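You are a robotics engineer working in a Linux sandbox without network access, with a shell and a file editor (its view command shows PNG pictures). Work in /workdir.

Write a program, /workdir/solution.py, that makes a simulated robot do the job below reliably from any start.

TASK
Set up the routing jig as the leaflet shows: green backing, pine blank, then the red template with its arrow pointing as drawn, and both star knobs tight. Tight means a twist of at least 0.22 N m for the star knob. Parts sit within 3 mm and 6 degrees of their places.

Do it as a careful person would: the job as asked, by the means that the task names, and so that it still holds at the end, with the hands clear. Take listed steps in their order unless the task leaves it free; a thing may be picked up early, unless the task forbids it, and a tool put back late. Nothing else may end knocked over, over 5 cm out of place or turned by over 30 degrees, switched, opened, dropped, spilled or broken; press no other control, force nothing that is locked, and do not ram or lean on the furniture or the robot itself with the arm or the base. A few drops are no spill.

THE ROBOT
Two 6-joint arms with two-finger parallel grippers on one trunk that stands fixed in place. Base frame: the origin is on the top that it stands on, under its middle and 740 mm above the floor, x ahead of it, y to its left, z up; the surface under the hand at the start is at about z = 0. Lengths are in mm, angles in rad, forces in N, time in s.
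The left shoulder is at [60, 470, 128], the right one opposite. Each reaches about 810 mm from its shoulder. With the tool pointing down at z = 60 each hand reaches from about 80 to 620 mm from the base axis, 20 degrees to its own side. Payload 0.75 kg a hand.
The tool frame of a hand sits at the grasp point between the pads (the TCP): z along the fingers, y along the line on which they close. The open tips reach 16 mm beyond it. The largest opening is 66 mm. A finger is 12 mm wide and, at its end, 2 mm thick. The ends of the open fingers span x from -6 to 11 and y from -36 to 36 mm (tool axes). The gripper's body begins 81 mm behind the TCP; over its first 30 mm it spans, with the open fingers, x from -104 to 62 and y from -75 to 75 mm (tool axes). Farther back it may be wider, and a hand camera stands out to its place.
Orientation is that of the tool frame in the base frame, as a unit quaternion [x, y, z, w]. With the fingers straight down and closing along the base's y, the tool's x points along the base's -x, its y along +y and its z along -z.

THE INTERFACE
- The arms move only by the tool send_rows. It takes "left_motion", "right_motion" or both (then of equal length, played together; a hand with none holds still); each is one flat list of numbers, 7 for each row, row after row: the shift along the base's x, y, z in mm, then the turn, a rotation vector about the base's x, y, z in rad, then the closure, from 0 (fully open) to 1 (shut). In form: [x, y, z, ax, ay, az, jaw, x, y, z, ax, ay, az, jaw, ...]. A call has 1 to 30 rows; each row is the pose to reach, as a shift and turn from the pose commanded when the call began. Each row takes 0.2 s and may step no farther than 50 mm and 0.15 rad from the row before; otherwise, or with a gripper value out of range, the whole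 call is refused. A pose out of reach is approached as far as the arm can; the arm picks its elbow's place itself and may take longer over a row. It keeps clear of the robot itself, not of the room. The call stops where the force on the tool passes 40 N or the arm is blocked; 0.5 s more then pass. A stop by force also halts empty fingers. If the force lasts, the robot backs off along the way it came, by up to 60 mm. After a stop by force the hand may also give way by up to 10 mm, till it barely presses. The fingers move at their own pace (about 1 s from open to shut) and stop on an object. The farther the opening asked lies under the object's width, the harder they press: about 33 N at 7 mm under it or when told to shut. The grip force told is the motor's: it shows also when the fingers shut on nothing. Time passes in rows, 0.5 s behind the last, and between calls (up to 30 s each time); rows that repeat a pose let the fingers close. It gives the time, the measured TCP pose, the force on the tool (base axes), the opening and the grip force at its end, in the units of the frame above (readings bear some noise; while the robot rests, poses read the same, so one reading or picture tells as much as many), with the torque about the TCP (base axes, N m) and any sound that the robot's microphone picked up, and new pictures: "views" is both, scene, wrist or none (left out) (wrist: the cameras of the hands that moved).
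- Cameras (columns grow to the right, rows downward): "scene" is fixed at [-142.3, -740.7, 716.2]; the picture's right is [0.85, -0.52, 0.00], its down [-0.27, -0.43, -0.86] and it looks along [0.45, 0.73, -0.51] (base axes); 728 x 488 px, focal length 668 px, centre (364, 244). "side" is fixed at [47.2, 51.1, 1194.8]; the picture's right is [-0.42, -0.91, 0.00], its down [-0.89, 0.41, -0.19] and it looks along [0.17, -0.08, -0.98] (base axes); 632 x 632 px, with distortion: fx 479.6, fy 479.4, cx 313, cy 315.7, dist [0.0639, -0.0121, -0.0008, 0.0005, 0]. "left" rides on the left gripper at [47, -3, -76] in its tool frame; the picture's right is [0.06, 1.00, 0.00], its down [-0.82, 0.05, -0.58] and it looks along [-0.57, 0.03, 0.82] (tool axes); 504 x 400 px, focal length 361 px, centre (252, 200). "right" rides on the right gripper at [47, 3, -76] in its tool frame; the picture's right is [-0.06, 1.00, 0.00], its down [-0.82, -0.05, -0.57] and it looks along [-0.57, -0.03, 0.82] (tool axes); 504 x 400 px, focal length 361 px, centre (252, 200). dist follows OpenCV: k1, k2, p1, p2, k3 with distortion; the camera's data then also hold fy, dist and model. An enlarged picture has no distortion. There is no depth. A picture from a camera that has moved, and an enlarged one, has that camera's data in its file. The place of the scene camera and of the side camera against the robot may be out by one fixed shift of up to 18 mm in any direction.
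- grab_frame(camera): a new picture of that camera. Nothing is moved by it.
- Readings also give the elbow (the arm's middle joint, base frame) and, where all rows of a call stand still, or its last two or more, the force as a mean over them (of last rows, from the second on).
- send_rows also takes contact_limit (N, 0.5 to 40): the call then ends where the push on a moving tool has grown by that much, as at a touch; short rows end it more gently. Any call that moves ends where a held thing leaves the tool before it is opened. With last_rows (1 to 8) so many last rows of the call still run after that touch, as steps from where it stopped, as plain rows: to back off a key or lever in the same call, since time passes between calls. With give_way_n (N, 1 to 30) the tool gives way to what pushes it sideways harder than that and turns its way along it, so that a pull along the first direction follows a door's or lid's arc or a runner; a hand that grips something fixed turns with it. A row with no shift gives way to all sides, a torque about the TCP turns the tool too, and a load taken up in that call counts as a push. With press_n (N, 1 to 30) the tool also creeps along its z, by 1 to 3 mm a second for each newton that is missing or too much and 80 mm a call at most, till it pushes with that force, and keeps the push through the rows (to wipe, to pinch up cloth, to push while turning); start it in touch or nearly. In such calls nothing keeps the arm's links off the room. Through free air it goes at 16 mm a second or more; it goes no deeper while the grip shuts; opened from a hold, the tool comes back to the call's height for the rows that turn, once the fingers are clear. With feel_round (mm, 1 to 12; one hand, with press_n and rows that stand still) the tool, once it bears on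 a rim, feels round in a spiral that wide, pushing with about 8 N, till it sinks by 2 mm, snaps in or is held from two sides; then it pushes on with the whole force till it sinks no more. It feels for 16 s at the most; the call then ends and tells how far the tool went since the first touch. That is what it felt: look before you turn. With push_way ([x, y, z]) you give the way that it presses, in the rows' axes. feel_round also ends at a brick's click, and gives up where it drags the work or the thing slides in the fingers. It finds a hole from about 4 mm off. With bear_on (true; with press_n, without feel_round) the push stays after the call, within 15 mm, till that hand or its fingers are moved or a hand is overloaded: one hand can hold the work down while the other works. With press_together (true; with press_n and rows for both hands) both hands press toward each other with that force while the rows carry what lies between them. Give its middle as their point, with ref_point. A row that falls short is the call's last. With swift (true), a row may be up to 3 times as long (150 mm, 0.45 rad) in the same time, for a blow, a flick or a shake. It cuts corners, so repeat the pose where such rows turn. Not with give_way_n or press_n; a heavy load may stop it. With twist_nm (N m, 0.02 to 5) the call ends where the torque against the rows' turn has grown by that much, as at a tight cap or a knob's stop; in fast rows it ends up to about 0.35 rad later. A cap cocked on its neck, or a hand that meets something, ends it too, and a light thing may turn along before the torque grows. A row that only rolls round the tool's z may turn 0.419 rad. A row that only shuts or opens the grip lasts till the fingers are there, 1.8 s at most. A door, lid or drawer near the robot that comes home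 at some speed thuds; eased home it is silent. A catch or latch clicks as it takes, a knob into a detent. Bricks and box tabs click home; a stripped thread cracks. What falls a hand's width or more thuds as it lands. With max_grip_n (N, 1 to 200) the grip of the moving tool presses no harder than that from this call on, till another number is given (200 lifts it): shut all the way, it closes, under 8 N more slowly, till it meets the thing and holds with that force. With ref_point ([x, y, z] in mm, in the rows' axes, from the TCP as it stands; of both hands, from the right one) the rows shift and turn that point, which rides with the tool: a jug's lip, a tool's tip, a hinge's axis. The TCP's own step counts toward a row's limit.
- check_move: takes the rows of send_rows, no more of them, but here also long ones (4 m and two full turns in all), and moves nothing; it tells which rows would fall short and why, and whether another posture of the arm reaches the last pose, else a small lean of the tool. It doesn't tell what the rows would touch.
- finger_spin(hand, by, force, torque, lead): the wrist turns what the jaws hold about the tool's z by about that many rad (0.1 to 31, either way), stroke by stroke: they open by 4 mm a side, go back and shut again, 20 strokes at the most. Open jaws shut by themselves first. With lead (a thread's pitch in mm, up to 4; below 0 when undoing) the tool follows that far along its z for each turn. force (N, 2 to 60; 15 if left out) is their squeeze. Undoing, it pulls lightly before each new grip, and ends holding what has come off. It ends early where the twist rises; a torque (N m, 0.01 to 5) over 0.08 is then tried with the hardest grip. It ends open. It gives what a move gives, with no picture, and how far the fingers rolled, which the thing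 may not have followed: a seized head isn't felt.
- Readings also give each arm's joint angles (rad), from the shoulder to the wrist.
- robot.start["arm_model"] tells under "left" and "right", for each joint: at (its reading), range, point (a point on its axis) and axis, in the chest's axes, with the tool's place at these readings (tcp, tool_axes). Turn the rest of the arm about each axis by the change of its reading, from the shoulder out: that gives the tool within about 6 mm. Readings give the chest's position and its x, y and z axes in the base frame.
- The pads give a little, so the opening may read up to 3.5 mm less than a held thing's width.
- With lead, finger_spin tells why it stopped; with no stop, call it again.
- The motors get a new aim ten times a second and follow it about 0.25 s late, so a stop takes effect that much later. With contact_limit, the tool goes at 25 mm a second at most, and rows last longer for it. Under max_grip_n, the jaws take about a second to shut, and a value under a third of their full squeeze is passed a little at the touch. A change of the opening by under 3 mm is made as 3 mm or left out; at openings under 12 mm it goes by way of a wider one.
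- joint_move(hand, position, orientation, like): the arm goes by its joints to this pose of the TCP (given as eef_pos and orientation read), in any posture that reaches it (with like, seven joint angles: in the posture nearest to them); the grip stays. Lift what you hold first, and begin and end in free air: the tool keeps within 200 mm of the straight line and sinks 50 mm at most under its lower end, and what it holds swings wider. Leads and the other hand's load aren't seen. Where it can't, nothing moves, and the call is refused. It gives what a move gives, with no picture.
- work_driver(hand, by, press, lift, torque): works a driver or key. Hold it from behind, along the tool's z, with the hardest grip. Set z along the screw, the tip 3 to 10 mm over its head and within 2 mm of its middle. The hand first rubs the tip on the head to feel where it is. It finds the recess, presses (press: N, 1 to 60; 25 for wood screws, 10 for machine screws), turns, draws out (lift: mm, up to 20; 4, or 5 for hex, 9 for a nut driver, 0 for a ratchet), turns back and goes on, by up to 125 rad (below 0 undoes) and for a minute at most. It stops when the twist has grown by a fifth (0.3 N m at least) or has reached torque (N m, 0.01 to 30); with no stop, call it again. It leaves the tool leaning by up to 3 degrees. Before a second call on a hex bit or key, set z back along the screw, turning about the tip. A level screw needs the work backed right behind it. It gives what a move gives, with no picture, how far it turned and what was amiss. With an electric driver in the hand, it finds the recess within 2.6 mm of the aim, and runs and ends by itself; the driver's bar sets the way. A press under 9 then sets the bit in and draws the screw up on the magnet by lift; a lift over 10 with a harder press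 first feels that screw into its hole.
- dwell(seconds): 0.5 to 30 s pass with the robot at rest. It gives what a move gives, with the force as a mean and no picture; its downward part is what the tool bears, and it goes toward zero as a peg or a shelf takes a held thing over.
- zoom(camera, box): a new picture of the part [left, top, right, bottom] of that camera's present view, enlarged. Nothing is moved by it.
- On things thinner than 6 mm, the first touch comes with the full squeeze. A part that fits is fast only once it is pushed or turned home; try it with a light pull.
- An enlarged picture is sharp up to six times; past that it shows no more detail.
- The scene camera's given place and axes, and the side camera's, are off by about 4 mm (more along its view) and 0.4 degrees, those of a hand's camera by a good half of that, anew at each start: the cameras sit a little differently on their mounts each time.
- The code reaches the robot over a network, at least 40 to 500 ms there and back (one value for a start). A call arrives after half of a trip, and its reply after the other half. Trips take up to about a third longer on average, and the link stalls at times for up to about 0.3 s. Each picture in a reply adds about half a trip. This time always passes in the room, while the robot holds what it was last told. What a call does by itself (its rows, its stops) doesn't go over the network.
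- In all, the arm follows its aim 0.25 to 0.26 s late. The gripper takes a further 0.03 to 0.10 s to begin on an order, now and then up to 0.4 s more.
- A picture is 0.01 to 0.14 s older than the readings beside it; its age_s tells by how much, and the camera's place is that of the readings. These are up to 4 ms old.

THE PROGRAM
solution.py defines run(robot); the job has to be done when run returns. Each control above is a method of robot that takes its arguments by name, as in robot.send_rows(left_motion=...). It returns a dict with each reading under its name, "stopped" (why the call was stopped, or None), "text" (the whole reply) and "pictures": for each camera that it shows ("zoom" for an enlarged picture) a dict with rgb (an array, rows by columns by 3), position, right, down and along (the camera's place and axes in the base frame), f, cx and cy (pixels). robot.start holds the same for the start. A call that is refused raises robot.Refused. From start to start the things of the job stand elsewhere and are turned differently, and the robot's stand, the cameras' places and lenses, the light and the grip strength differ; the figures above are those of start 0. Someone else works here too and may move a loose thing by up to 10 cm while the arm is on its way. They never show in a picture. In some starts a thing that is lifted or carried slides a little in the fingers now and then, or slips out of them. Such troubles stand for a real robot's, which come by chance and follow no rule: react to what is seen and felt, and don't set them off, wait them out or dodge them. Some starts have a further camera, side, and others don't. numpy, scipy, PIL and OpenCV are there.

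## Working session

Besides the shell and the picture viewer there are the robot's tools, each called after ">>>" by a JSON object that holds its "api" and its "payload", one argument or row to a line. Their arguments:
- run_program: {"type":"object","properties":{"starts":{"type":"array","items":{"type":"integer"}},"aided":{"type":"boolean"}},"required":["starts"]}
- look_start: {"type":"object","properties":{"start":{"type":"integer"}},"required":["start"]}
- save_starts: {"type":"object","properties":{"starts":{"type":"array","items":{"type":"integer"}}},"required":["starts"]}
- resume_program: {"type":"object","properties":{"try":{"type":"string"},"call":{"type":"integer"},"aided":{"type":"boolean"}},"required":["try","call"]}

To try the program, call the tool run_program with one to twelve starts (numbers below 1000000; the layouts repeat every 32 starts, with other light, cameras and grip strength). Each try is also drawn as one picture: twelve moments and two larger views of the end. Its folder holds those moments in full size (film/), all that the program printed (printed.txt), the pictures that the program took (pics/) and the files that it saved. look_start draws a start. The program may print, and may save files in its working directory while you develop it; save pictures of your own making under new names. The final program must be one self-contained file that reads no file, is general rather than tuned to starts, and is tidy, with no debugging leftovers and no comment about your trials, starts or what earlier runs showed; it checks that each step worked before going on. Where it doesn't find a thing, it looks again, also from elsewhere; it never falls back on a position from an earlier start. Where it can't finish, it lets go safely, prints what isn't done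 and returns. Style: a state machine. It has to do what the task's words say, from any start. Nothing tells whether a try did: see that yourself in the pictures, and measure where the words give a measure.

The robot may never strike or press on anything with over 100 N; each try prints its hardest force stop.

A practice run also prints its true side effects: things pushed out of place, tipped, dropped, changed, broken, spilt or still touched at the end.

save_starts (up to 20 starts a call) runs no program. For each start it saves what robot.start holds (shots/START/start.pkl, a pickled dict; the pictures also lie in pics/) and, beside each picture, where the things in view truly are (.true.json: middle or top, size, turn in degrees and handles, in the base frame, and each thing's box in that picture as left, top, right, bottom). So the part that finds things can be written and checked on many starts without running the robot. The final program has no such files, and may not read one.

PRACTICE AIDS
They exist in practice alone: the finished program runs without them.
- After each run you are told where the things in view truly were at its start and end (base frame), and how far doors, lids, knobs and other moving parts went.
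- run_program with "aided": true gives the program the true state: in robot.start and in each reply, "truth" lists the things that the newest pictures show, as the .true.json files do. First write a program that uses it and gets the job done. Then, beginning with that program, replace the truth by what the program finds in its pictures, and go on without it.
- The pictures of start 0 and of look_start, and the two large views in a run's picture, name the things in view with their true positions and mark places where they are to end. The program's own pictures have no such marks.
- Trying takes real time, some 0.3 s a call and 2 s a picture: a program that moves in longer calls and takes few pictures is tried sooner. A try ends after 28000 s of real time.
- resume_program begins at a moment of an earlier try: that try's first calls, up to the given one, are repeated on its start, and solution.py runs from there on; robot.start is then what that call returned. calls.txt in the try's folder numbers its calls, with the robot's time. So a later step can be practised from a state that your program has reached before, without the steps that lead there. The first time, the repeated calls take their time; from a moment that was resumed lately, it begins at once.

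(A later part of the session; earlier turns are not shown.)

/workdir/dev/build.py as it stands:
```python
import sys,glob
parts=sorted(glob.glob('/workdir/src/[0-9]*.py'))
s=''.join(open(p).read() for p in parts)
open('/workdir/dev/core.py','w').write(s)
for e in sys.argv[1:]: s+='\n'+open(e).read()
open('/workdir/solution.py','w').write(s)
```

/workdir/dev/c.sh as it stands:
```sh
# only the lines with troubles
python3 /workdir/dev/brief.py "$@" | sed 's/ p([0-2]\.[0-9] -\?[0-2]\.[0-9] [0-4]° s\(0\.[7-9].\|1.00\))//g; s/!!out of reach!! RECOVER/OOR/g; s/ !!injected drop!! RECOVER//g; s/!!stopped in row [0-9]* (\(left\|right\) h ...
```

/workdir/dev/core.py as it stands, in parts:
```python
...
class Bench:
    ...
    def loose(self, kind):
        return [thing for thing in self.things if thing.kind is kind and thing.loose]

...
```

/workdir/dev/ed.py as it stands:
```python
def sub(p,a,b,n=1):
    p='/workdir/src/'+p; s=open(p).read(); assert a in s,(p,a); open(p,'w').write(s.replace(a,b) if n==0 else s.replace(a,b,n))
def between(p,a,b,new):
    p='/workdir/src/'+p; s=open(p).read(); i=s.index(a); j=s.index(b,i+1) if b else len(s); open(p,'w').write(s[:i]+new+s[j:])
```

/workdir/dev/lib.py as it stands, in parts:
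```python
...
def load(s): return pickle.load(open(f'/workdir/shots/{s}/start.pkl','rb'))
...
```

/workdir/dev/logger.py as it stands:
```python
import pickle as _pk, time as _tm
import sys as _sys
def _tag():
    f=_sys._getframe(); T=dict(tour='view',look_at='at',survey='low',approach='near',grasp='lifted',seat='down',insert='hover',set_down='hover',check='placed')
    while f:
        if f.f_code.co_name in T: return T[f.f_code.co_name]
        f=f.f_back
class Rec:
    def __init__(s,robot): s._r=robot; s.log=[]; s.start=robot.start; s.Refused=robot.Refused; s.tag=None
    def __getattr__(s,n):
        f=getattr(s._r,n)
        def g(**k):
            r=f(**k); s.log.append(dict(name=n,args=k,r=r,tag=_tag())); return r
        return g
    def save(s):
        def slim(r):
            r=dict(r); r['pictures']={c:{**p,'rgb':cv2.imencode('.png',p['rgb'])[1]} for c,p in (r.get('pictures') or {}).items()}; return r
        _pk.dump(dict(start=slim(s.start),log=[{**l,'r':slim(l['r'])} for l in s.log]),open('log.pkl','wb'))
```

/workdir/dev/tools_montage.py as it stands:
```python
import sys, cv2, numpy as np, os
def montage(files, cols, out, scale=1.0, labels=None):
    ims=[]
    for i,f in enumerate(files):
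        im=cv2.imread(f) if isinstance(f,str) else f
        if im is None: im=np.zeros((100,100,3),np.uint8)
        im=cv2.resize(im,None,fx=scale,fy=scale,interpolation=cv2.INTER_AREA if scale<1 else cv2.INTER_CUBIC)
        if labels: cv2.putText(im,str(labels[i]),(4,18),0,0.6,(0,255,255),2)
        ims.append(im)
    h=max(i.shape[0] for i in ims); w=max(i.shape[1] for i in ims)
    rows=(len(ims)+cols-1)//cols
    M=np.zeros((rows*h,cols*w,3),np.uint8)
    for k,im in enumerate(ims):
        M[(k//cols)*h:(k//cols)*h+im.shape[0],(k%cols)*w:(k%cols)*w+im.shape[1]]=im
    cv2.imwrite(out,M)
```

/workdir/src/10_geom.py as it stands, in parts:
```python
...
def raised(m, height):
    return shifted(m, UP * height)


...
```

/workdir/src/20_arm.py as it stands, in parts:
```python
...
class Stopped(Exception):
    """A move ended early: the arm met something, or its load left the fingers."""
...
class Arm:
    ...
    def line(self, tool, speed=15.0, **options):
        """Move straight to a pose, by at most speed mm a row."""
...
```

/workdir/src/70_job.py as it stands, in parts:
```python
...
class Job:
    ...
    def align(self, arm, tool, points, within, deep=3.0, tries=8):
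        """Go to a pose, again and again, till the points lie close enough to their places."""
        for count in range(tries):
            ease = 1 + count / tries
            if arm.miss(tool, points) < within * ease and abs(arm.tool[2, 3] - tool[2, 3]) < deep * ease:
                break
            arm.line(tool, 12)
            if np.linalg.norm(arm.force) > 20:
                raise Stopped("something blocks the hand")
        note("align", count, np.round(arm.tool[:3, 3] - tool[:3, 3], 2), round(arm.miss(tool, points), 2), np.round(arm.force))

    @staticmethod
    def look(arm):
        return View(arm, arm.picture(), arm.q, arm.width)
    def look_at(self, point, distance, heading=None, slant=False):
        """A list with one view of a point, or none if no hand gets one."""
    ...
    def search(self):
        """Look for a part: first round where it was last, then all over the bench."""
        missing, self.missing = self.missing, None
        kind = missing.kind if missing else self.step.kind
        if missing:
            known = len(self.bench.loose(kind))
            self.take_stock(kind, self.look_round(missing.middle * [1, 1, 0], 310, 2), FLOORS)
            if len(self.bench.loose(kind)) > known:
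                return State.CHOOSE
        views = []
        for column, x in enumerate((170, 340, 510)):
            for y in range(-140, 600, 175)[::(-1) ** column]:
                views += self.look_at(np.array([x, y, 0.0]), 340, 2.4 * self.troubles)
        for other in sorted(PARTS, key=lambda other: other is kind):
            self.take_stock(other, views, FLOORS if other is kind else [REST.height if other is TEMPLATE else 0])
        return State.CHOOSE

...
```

```bash
cd /workdir; W=900 sh dev/c.sh 035_start195 035_start206 035_start211 035_start213; grep -c Traceback runs/035*/out.txt | grep -v ":0"; tail -n 3 runs/035_start206/calls.txt | cut -c1-200; awk '{print $2}' runs/035_start206/calls.txt | sort | uniq -c | sort -rn | head -5;  head -n 3 runs/035_start206/calls.txt | cut -c1-200
```

```text
== 035_start195
 231 backing: !!something blocks the hand!! RECOVER SEARCH <tem 259 464 17 0> <bla 158 -13 9 0> <col 235 542 5 0> <kno 388 294 12 0> <bac 320 584 6 0> r23
 496 right collar: !!something blocks the hand!! RECOVER SEARCH <kno 388 294 12 0> <col 18 289 7 83> SEARCH <kno 388 294 12 0> <col 425 -239 48 83> SEARCH <kno 133 286 12 0> <col 20 290 5 0> r-0 p(0 3 3° s0.92)
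== 035_start206
  78 fence: DRAG dragged [ -0 -44   0  ] [ -2  -37  -0  ] [0 6 6 ] SEARCH <fen 181 -67 10 90> SLIP SEARCH <fen 176 -44 10 85> near(s0 2.5) DRAG dragged [-9 10  0  ] [-4  7  0  ] [ 3  -6  7.2] SEARCH <fen 174 -39 12 90> near(s0 1.9) DRAG dragged [ -0 -14     0  ] [-1 -6 -0  ] [0 6 7.4] SEARCH <fen 162 -47 10 90> near(s0 1.2) set set near(s0 4.1) set SLIP SEARCH <fen 433 526 8 83> DRAG dragged [-10  -9     0  ] [-5 -3 -0  ] [4  2 5.1] SEARCH <fen 428 522 8 87> set near(s0 0.7) set r-0
 589 right peg: set set route -16 2 near(s0 2.3) SLIP p(1 4 2° s0.05) p(1 1 2° s0.04) SEARCH <peg 320 168 24 91> set set route -16 5 near(s0 0.5) r-1
 781 backing: DRAG dragged [10 -9  0  ] [12 -7 -0  ] [-6  3  7 ] SEARCH <bac 444 236 6 0> SLIP SEARCH <tem 361 411 15 0> <bla 349 -137 9 0> <col 220 385 5 0> <kno 170 272 12 0> <bac 437 235 15 12> r13
== 035_start211
 516 right collar: SEARCH <kno 219 394 12 0> <col 261 171 5 0> r-1
== 035_start213
  83 fence: SLIP p(0 0 0° s0.02) p(0 -0 0° s0.05) SEARCH <fen 379 225 28 85> SLIP SEARCH <fen 372 223 31 89> set set r-2
 311 left peg: SLIP SEARCH <peg 115 80 23 0> r0
 388 right peg: SLIP p(0 0 0° s0.00) p(1 -1 1° s0.05) SEARCH <peg 102 202 6 90> set near(s0 2.2) set r-1
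1029 1331.5 s send_rows
1030 1331.6 s grab_frame
1031 1335.0 s send_rows
      2 980.0
      2 963.5
      2 946.2
      2 94.6
      2 94.3
1 3.2 s send_rows
2 4.5 s send_rows
3 5.9 s send_rows
```

View /workdir/runs/035_start206/film.png

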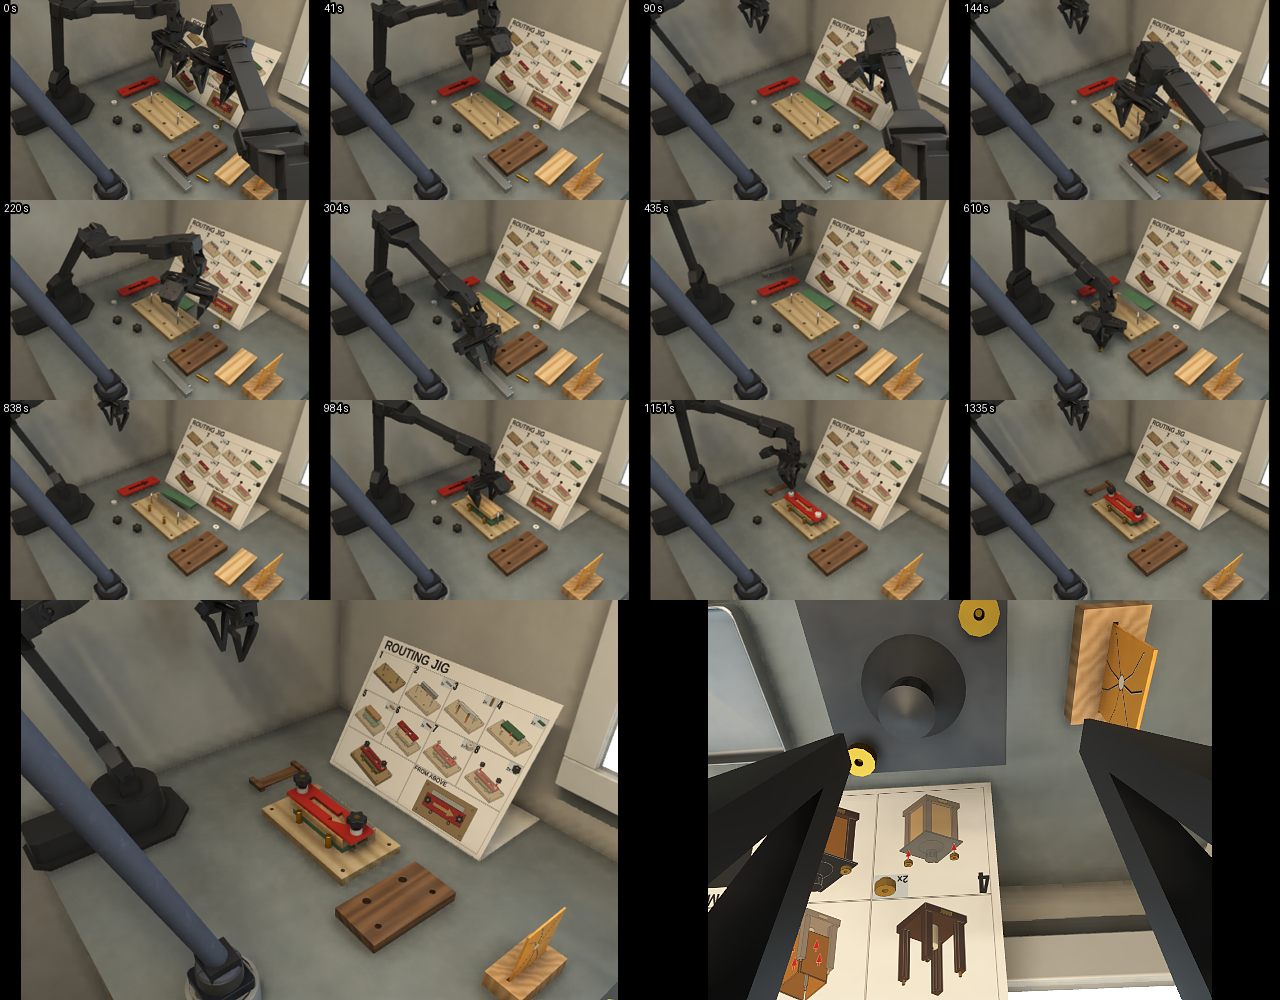

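```bash
cd /workdir; awk '{print $4}' runs/035_start206/calls.txt | sort | uniq -c | sort -rn | head -5; grep -n -B9 "STOPPED" runs/035_start195/out.txt | cut -c1-150; grep -n -B7 -A2 "route -16" runs/035_start206/out.txt | cut -c1-150; cat dev/calls.py
```

```text
    526 send_rows
    360 check_move
    141 grab_frame
      4 dwell
105-STATE CHOOSE right peg t 230.7
106-   call 112
107-plan left 0.97 True [346. 604.  12.] [3.3 0.  8.2] [287. 293.  30.]
108-STATE APPROACH backing t 230.7
109-   call 112
110-near [ 0.42 -1.3   0.47  0.24  0.29  0.06] s0.95 n0.61
111-STATE GRASP backing t 235.2
112-   call 114
113-align 1 [ 1.01  1.03 -0.83] 1.52 [2. 0. 1.]
114:STOPPED something blocks the hand
--
251-STATE CHOOSE left collar t 495.6
252-   call 263
253-plan left 3.83 True [ 20. 290.  10.] [8.4 0.  5.7] [287. 214.  67.]
254-STATE APPROACH right collar t 495.6
255-   call 266
256-near [ 0.05 -1.42  0.3  -0.01  0.47  0.05] s0.92 n1.00
257-STATE GRASP right collar t 499.7
258-   call 268
259-align 2 [-0.37  1.4  -0.51] 1.5 [-0. -2. -2.]
260:STOPPED something blocks the hand
368-align 1 [-1.04  0.02  1.06] 1.04 [-1.  0. -0.]
369-set [-0.32 -0.05 -0.63] [-0. -0.  1.]
370-STATE CHOOSE right peg t 644.5
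371-   call 652
372-plan left 0.13 True [370. 510.  40.] [ 3.3  0.  -1. ] [295. 151.  44.]
373-STATE APPROACH right peg t 644.5
374-   call 652
375:route -16.9 2
376-near [-2.28  0.93  0.69 -0.19  0.28 -0.11] s0.60 n1.00
377-STATE GRASP right peg t 649.5
--
442-align 1 [-0.24 -1.06  0.59] 1.08 [ 0.  0. -1.]
443-set [-1.01 -0.66 -0.91] [-2. -0.  1.]
444-STATE CHOOSE right peg t 743.8
445-   call 711
446-plan left 0.12 True [369. 509.  40.] [ 3.3  0.  -1. ] [295. 151.  44.]
447-STATE APPROACH right peg t 743.8
448-   call 711
449:route -16.8 5
450-near [-0.17 -0.53 -0.1  -0.14  0.26 -0.26] s0.65 n1.00
451-STATE GRASP right peg t 753.0
from lib import *; import sys,re
d=glob.glob(f'/workdir/runs/{sys.argv[1]}*')[0]; L=pickle.load(open(d+'/log.pkl','rb'))['log']
for i in range(int(sys.argv[2]),min(int(sys.argv[3]),len(L))):
    l=L[i]
    if l['name']!='send_rows': print(i,l['name']); continue
    s='left' if 'left_motion' in l['args'] else 'right'
    rows=np.array(l['args'][s+'_motion']).reshape(-1,7); r=l['r']
    print(i,len(rows),np.round(rows[-1],2),{k:v for k,v in l['args'].items() if k not in(s+'_motion','views')},r[s+'_eef_pos'],r[s+'_force'],r[s+'_grip_width'],(r['stopped'] or '')[:70])
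```

```bash
cd /workdir/dev; python3 calls.py 035_start195 112 122; python3 calls.py 035_start195 266 276; python3 calls.py 035_start206 646 655;  python3 show.py 035_start195 113,267 1.3 2
```

```text
112 16 [ 88.03 367.09 -11.18   0.09   0.12  -0.26   0.  ] {} [350.6, 604.9, 75.0] [-1.0, -0.5, -0.6] 65.3 
113 grab_frame
114 6 [ -1.25  -2.21 -43.25   0.    -0.    -0.01   0.  ] {} [347.5, 602.1, 30.5] [0.2, -0.7, -0.7] 65.3 
115 3 [-0.6   0.47  0.06  0.    0.    0.01  0.  ] {} [349.4, 604.3, 31.2] [1.5, 0.5, 1.2] 65.3 
116 4 [ -1.27  -0.13 -12.19  -0.     0.01   0.     0.  ] {} [349.3, 604.2, 29.7] [-4.5, -0.4, 21.6] 66.0 
117 3 [-0.14  0.43  0.04  0.    0.    0.    0.  ] {} [349.5, 604.2, 29.8] [-3.5, -0.6, 22.1] 66.0 
118 6 [-1.24  0.84 50.43  0.01  0.    0.02  0.  ] {} [346.2, 603.3, 67.8] [1.0, 0.3, -0.6] 65.3 
119 11 [ -44.05 -146.06  220.02   -0.02   -0.15    1.1     0.  ] {} [303.6, 459.1, 291.1] [-0.7, 1.1, 0.0] 65.3 
120 9 [-105.39  219.97  -50.48    0.15    0.45   -0.69    0.  ] {} [181.1, -152.6, 255.2] [-1.0, -2.1, -1.4] 66.0 
121 grab_frame
266 9 [-239.79  -84.99  -69.06    0.14    0.43    0.23    0.  ] {} [59.8, 288.0, 51.9] [0.4, -1.6, -0.6] 65.6 
267 grab_frame
268 5 [-18.1    6.08 -28.95   0.     0.02  -0.     0.47] {} [42.3, 294.1, 24.7] [-0.6, 1.0, 0.4] 34.5 
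269 3 [-0.54  0.75 -1.29 -0.    0.01 -0.02  0.47] {} [41.2, 296.4, 23.9] [0.7, -0.4, -0.5] 34.5 
270 3 [ 1.9  -0.2  -0.87  0.    0.    0.01  0.47] {} [43.0, 296.2, 22.9] [-0.4, -1.5, -2.5] 34.5 
271 4 [ -8.62   1.2  -14.75  -0.01   0.    -0.     0.47] {} [37.2, 297.3, 10.1] [5.0, 4.0, 17.5] 33.9 
272 3 [-2.71  0.02 -1.32  0.    0.   -0.    0.47] {} [37.2, 297.2, 10.1] [7.8, 4.6, 19.8] 33.9 
273 3 [0.   0.   0.   0.   0.   0.   0.47] {} [37.2, 297.2, 10.1] [6.4, 4.5, 18.0] 33.9 
274 6 [25.81 -6.97 43.02  0.01 -0.01  0.01  0.47] {} [59.2, 289.6, 49.3] [0.7, -0.3, -0.2] 34.5 
275 12 [244.77 172.82 242.14  -0.02  -0.49   0.32   0.  ] {} [304.1, 460.3, 289.0] [-1.1, 1.3, -1.9] 65.6 
646 16 [  66.46  230.   -205.16    0.38    0.82    0.73    1.  ] {} [388.3, 508.0, 60.5] [0.3, -0.4, -0.3] 10.4 
647 grab_frame
648 4 [  0.52   0.54 -20.86   0.     0.01   0.     1.  ] {} [387.1, 508.5, 40.7] [-1.3, 0.3, -0.4] 10.4 
649 5 [-0.25 -0.05 -8.29 -0.    0.01  0.    1.  ] {} [387.8, 508.4, 33.9] [-0.5, -0.2, 1.4] 10.4 
650 3 [0.   0.   0.   0.   0.   0.   0.62] {} [387.7, 508.3, 34.2] [-2.6, -1.2, 0.0] 25.5 
651 7 [38.36 -1.63 33.26 -0.   -0.   -0.    0.62] {} [427.5, 505.3, 64.0] [1.7, 0.2, 0.8] 25.5 
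652 19 [-46.49   0.07  22.68  -0.41  -0.8   -0.94   0.  ] {} [377.8, 507.5, 87.7] [-1.1, 0.1, 0.9] 65.5 
653 grab_frame
654 5 [ -0.64   1.73 -28.23  -0.01   0.     0.     0.62] {} [378.7, 507.9, 59.6] [0.0, 0.6, 0.8] 25.5 
```

View /workdir/tmp/show.png

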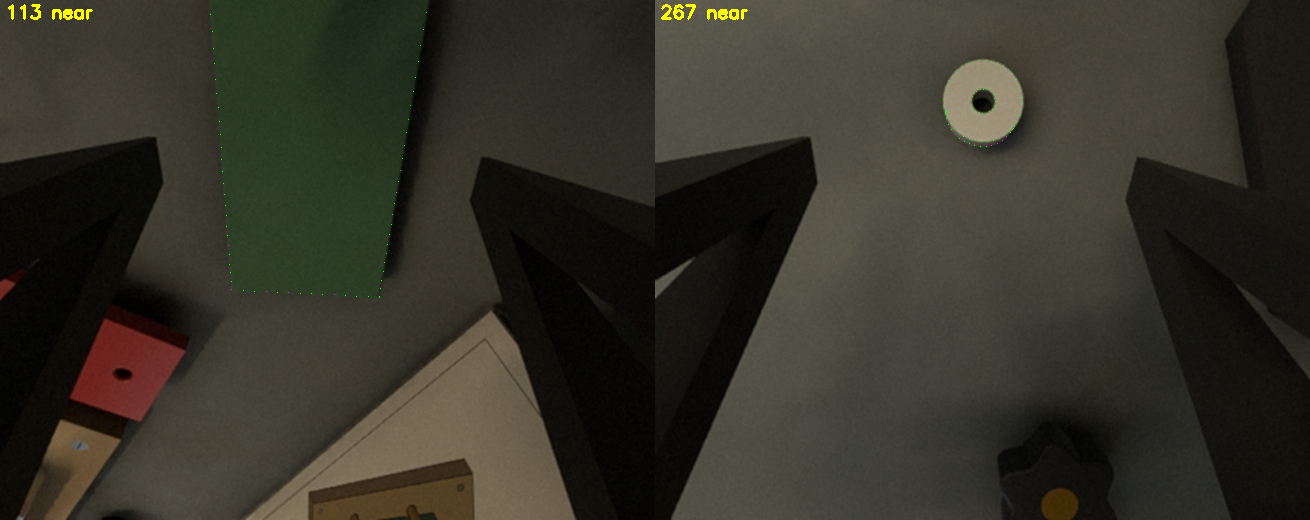

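```bash
cd /workdir; for d in runs/0*; do [ -f $d/calls.txt ] && echo "$(tail -n 1 $d/calls.txt | cut -d' ' -f1,2) $d"; done | sort -rn | head -5;  for d in runs/0*; do [ -f $d/calls.txt ] && echo "$(tail -n 1 $d/calls.txt | cut -d' ' -f2) $d"; done | sort -rn | head -5
cat > tmp/e1.py <<'E'
from ed import *
J='70_job.py'
sub(J,'''            if np.linalg.norm(arm.force) > 20:
                raise Stopped("something blocks the hand")
''','''            if np.linalg.norm(arm.force) > 20:
                if np.linalg.norm((arm.tool - tool)[:3, 3]) > 4.5:
                    raise Stopped("something blocks the hand")
                arm.line(raised(arm.tool, 2))
                break
''')
sub(J,'''        """Go to a pose, again and again, till the points lie close enough to their places."""''','''        """Go to a pose, again and again, till the points lie close enough to their places or the hand touches."""''')
sub(J,'''        views = []
        for column, x in enumerate((170, 340, 510)):
            for y in range(-140, 600, 175)[::(-1) ** column]:
                views += self.look_at(np.array([x, y, 0.0]), 340, 2.4 * self.troubles)
''','''        points = [thing.middle for thing in self.bench.loose(kind)]
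        points += [np.array([x, y, 0.0]) for column, x in enumerate((170, 340, 510))
                   for y in range(-140, 600, 175)[::(-1) ** column]]
        views = [view for point in points for view in self.look_at(point, 340, 2.4 * self.troubles)]
''')
E
PYTHONPATH=dev python3 tmp/e1.py; python3 dev/build.py dev/logger.py dev/devrun.py; echo "035_start195 263" > dev/resume.txt
```

```text
1031 1335.0 runs/035_start206
804 933.7 runs/021_start5
800 1454.1 runs/032_start130
595 995.4 runs/032_start127
591 1340.2 runs/032_start116
1454.1 runs/032_start130
1340.2 runs/032_start116
1335.0 runs/035_start206
1188.3 runs/027_start74
1158.5 runs/022_start43
```

>>> {"api": "resume_program", "payload": {
  "try": "035_start195",
  "call": 263
}}

```text
start 195: the program ran to its end; ended at 764 s after 117 calls; force stops 0; side effects: none; picture: runs/036_start195/film.png
truly, at the start (base frame, mm): aluminum fence middle [281.0, 83.0, 27.0], turned 10.0 degrees; fiberboard backing middle [348.0, 605.0, 6.0], turned 120.0 degrees; pine blank middle [157.0, -11.0, 10.0], turned -174.0 degrees; arrow template middle [263.0, 466.0, 16.0], turned 2.0 degrees; stop peg middle [421.0, 478.0, 20.0], turned 146.0 degrees; spacer collar middle [239.0, 545.0, 5.0], turned -130.0 degrees; stop peg middle [370.0, 393.0, 20.0], turned -162.0 degrees; spacer collar middle [22.0, 293.0, 5.0], turned 85.0 degrees; star knob middle [134.0, 289.0, 12.0], turned -67.0 degrees; star knob middle [390.0, 296.0, 12.0], turned 0.0 degrees; lantern leaflet middle [542.0, -455.0, 133.0], turned -90.0 degrees; amber pane middle [278.0, -351.0, 78.0], turned 0.0 degrees; lantern roof middle [278.0, -305.0, 165.0], turned -90.0 degrees; scrap tray middle [308.0, -540.0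, 13.0], turned -90.0 degrees; lantern frame middle [278.0, -305.0, 76.0], turned -90.0 degrees; amber pane middle [232.0, -305.0, 78.0], turned -90.0 degrees
truly, at the end (base frame, mm): aluminum fence middle [327.0, 295.0, 25.0], turned -90.0 degrees; fiberboard backing middle [287.0, 295.0, 24.0], turned 90.0 degrees; pine blank middle [287.0, 296.0, 39.0], turned 90.0 degrees; arrow template middle [288.0, 296.0, 53.0], turned -90.0 degrees; stop peg middle [253.0, 250.0, 24.0], turned -49.0 degrees; spacer collar middle [288.0, 375.0, 62.0], turned 173.0 degrees; stop peg middle [253.0, 340.0, 24.0], turned -131.0 degrees; spacer collar middle [288.0, 216.0, 62.0], turned 67.0 degrees; star knob middle [288.0, 375.0, 79.0], turned 93.0 degrees; star knob middle [288.0, 216.0, 79.0], turned -97.0 degrees; thumb nut middle [324.0, -351.0, 149.0], turned -90.0 degrees; lantern roof middle [278.0, -305.0, 165.0], turned -90.0 degrees; thumb nut middle [232.0, -259.0, 149.0], turned -90.0 degrees; amber pane middle [278.0, -351.0, 78.0], turned 0.0 degrees; amber pane middle [232.0, -305.0, 78.0], turned -90.0 degrees; amber pane middle [278.0, -259.0, 78.0], turned -180.0 degrees
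The jig is set up.
```

```bash
cd /workdir; W=900 sh dev/c.sh 036_start195; tail -n 12 runs/035_start206/out.txt | cut -c1-120; for d in runs/035*; do grep -c check_move $d/calls.txt; done | tr '\n' ' '; echo "035_start206 $(grep -A1 'STATE CHECK' runs/035_start206/out.txt | tail -n 1 | awk '{print $2}')" > dev/resume.txt; cat dev/resume.txt
```

```text
== 036_start195
align 0 [-0.99  0.45 -0.41] 1.1 [-2.  2. -1.]
twist 0.3 31.1 0.235
twist 0.36 31.1 0.295
twist 0.45 31.1 0.385
stroke 1.26 0.45 31.1 [0.5 0.3 1.8] [ 0. -2.  0.]
STATE CHECK right knob t 1330.4
   call 1028
placed right knob [-0.12  0.15  1.4 ] 1.0 deg s0.82 n1.00
STATE CHOOSE right knob t 1331.5
   call 1030
STATE FINISH None t 1331.5
   call 1030
4 6 29 1 18 13 360 53 18 16 4 2 035_start206 1028
```

>>> {"api": "resume_program", "payload": {
  "try": "035_start206",
  "call": 1028
}}

```text
start 206: the program ran to its end; ended at 1335 s after 3 calls; force stops 0; side effects: none; picture: runs/037_start206/film.png
truly, at the start (base frame, mm): aluminum fence middle [192.0, -29.0, 10.0], turned 89.0 degrees; fiberboard backing middle [442.0, 242.0, 6.0], turned -86.0 degrees; pine blank middle [356.0, -138.0, 10.0], turned 5.0 degrees; arrow template middle [370.0, 410.0, 16.0], turned -1.0 degrees; stop peg middle [462.0, 24.0, 20.0], turned -109.0 degrees; spacer collar middle [446.0, 25.0, 5.0], turned -175.0 degrees; stop peg middle [248.0, -103.0, 6.0], turned 16.0 degrees; spacer collar middle [229.0, 384.0, 5.0], turned -167.0 degrees; star knob middle [211.0, 190.0, 12.0], turned 177.0 degrees; star knob middle [178.0, 272.0, 12.0], turned 109.0 degrees; peg holder middle [307.0, -22.0, 10.0], turned -91.0 degrees; cracked pane middle [358.0, -233.0, 67.0], turned 0.0 degrees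; routing jig leaflet middle [593.0, 176.0, 133.0], turned -89.0 degrees; pane stand middle [358.0, -230.0, 15.0], turned 0.0 degrees; template rest middle [370.0, 410.0, 6.0], turned -1.0 degrees; amber pane middle [328.0, -359.0, 78.0], turned -180.0 degrees
truly, at the end (base frame, mm): 
The jig is set up.
```

```bash
cd /workdir/dev; python3 - <<'E'
from lib import *
import itertools
for run in ('035_start206','035_start211','021_start5'):
    L=pickle.load(open(glob.glob(f'/workdir/runs/{run}*')[0]+'/log.pkl','rb'))['log']; out=[]
    for k,g in itertools.groupby(enumerate(L),key=lambda a:a[1]['name']):
        if k=='check_move':
            g=list(g); a=[tuple(np.round(list(l['args'].values())[0][-7:-1],1)) for _,l in g]
            out.append((g[0][0],len(g),len(set(a)),sum('fall short' in l['r']['text'] for _,l in g)))
    print(run,out)
E
```

```text
035_start206 [(41, 41, 41, 9), (85, 59, 55, 29), (155, 8, 4, 4), (186, 17, 13, 9), (214, 42, 38, 11), (267, 79, 79, 29), (348, 11, 7, 6), (362, 97, 91, 32), (884, 4, 4, 0), (934, 1, 1, 0), (979, 1, 1, 0)]
035_start211 [(111, 50, 25, 0), (176, 2, 1, 0), (352, 1, 1, 0)]
021_start5 [(116, 36, 17, 10), (160, 26, 13, 16), (193, 24, 12, 14), (224, 26, 13, 16), (257, 28, 14, 18), (293, 16, 8, 10), (315, 24, 12, 14), (346, 24, 12, 14), (376, 18, 9, 12), (401, 18, 9, 12), (426, 14, 7, 8), (446, 10, 5, 4), (463, 20, 11, 12), (493, 40, 18, 12), (549, 4, 2, 0), (640, 4, 4, 0), (663, 4, 4, 0), (688, 1, 1, 0), (733, 1, 1, 0)]
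```

```bash
cd /workdir; mv dev/inject.off dev/inject; cat dev/inject; python3 dev/build.py dev/logger.py dev/devrun.py
```

```text
0.3 3
```

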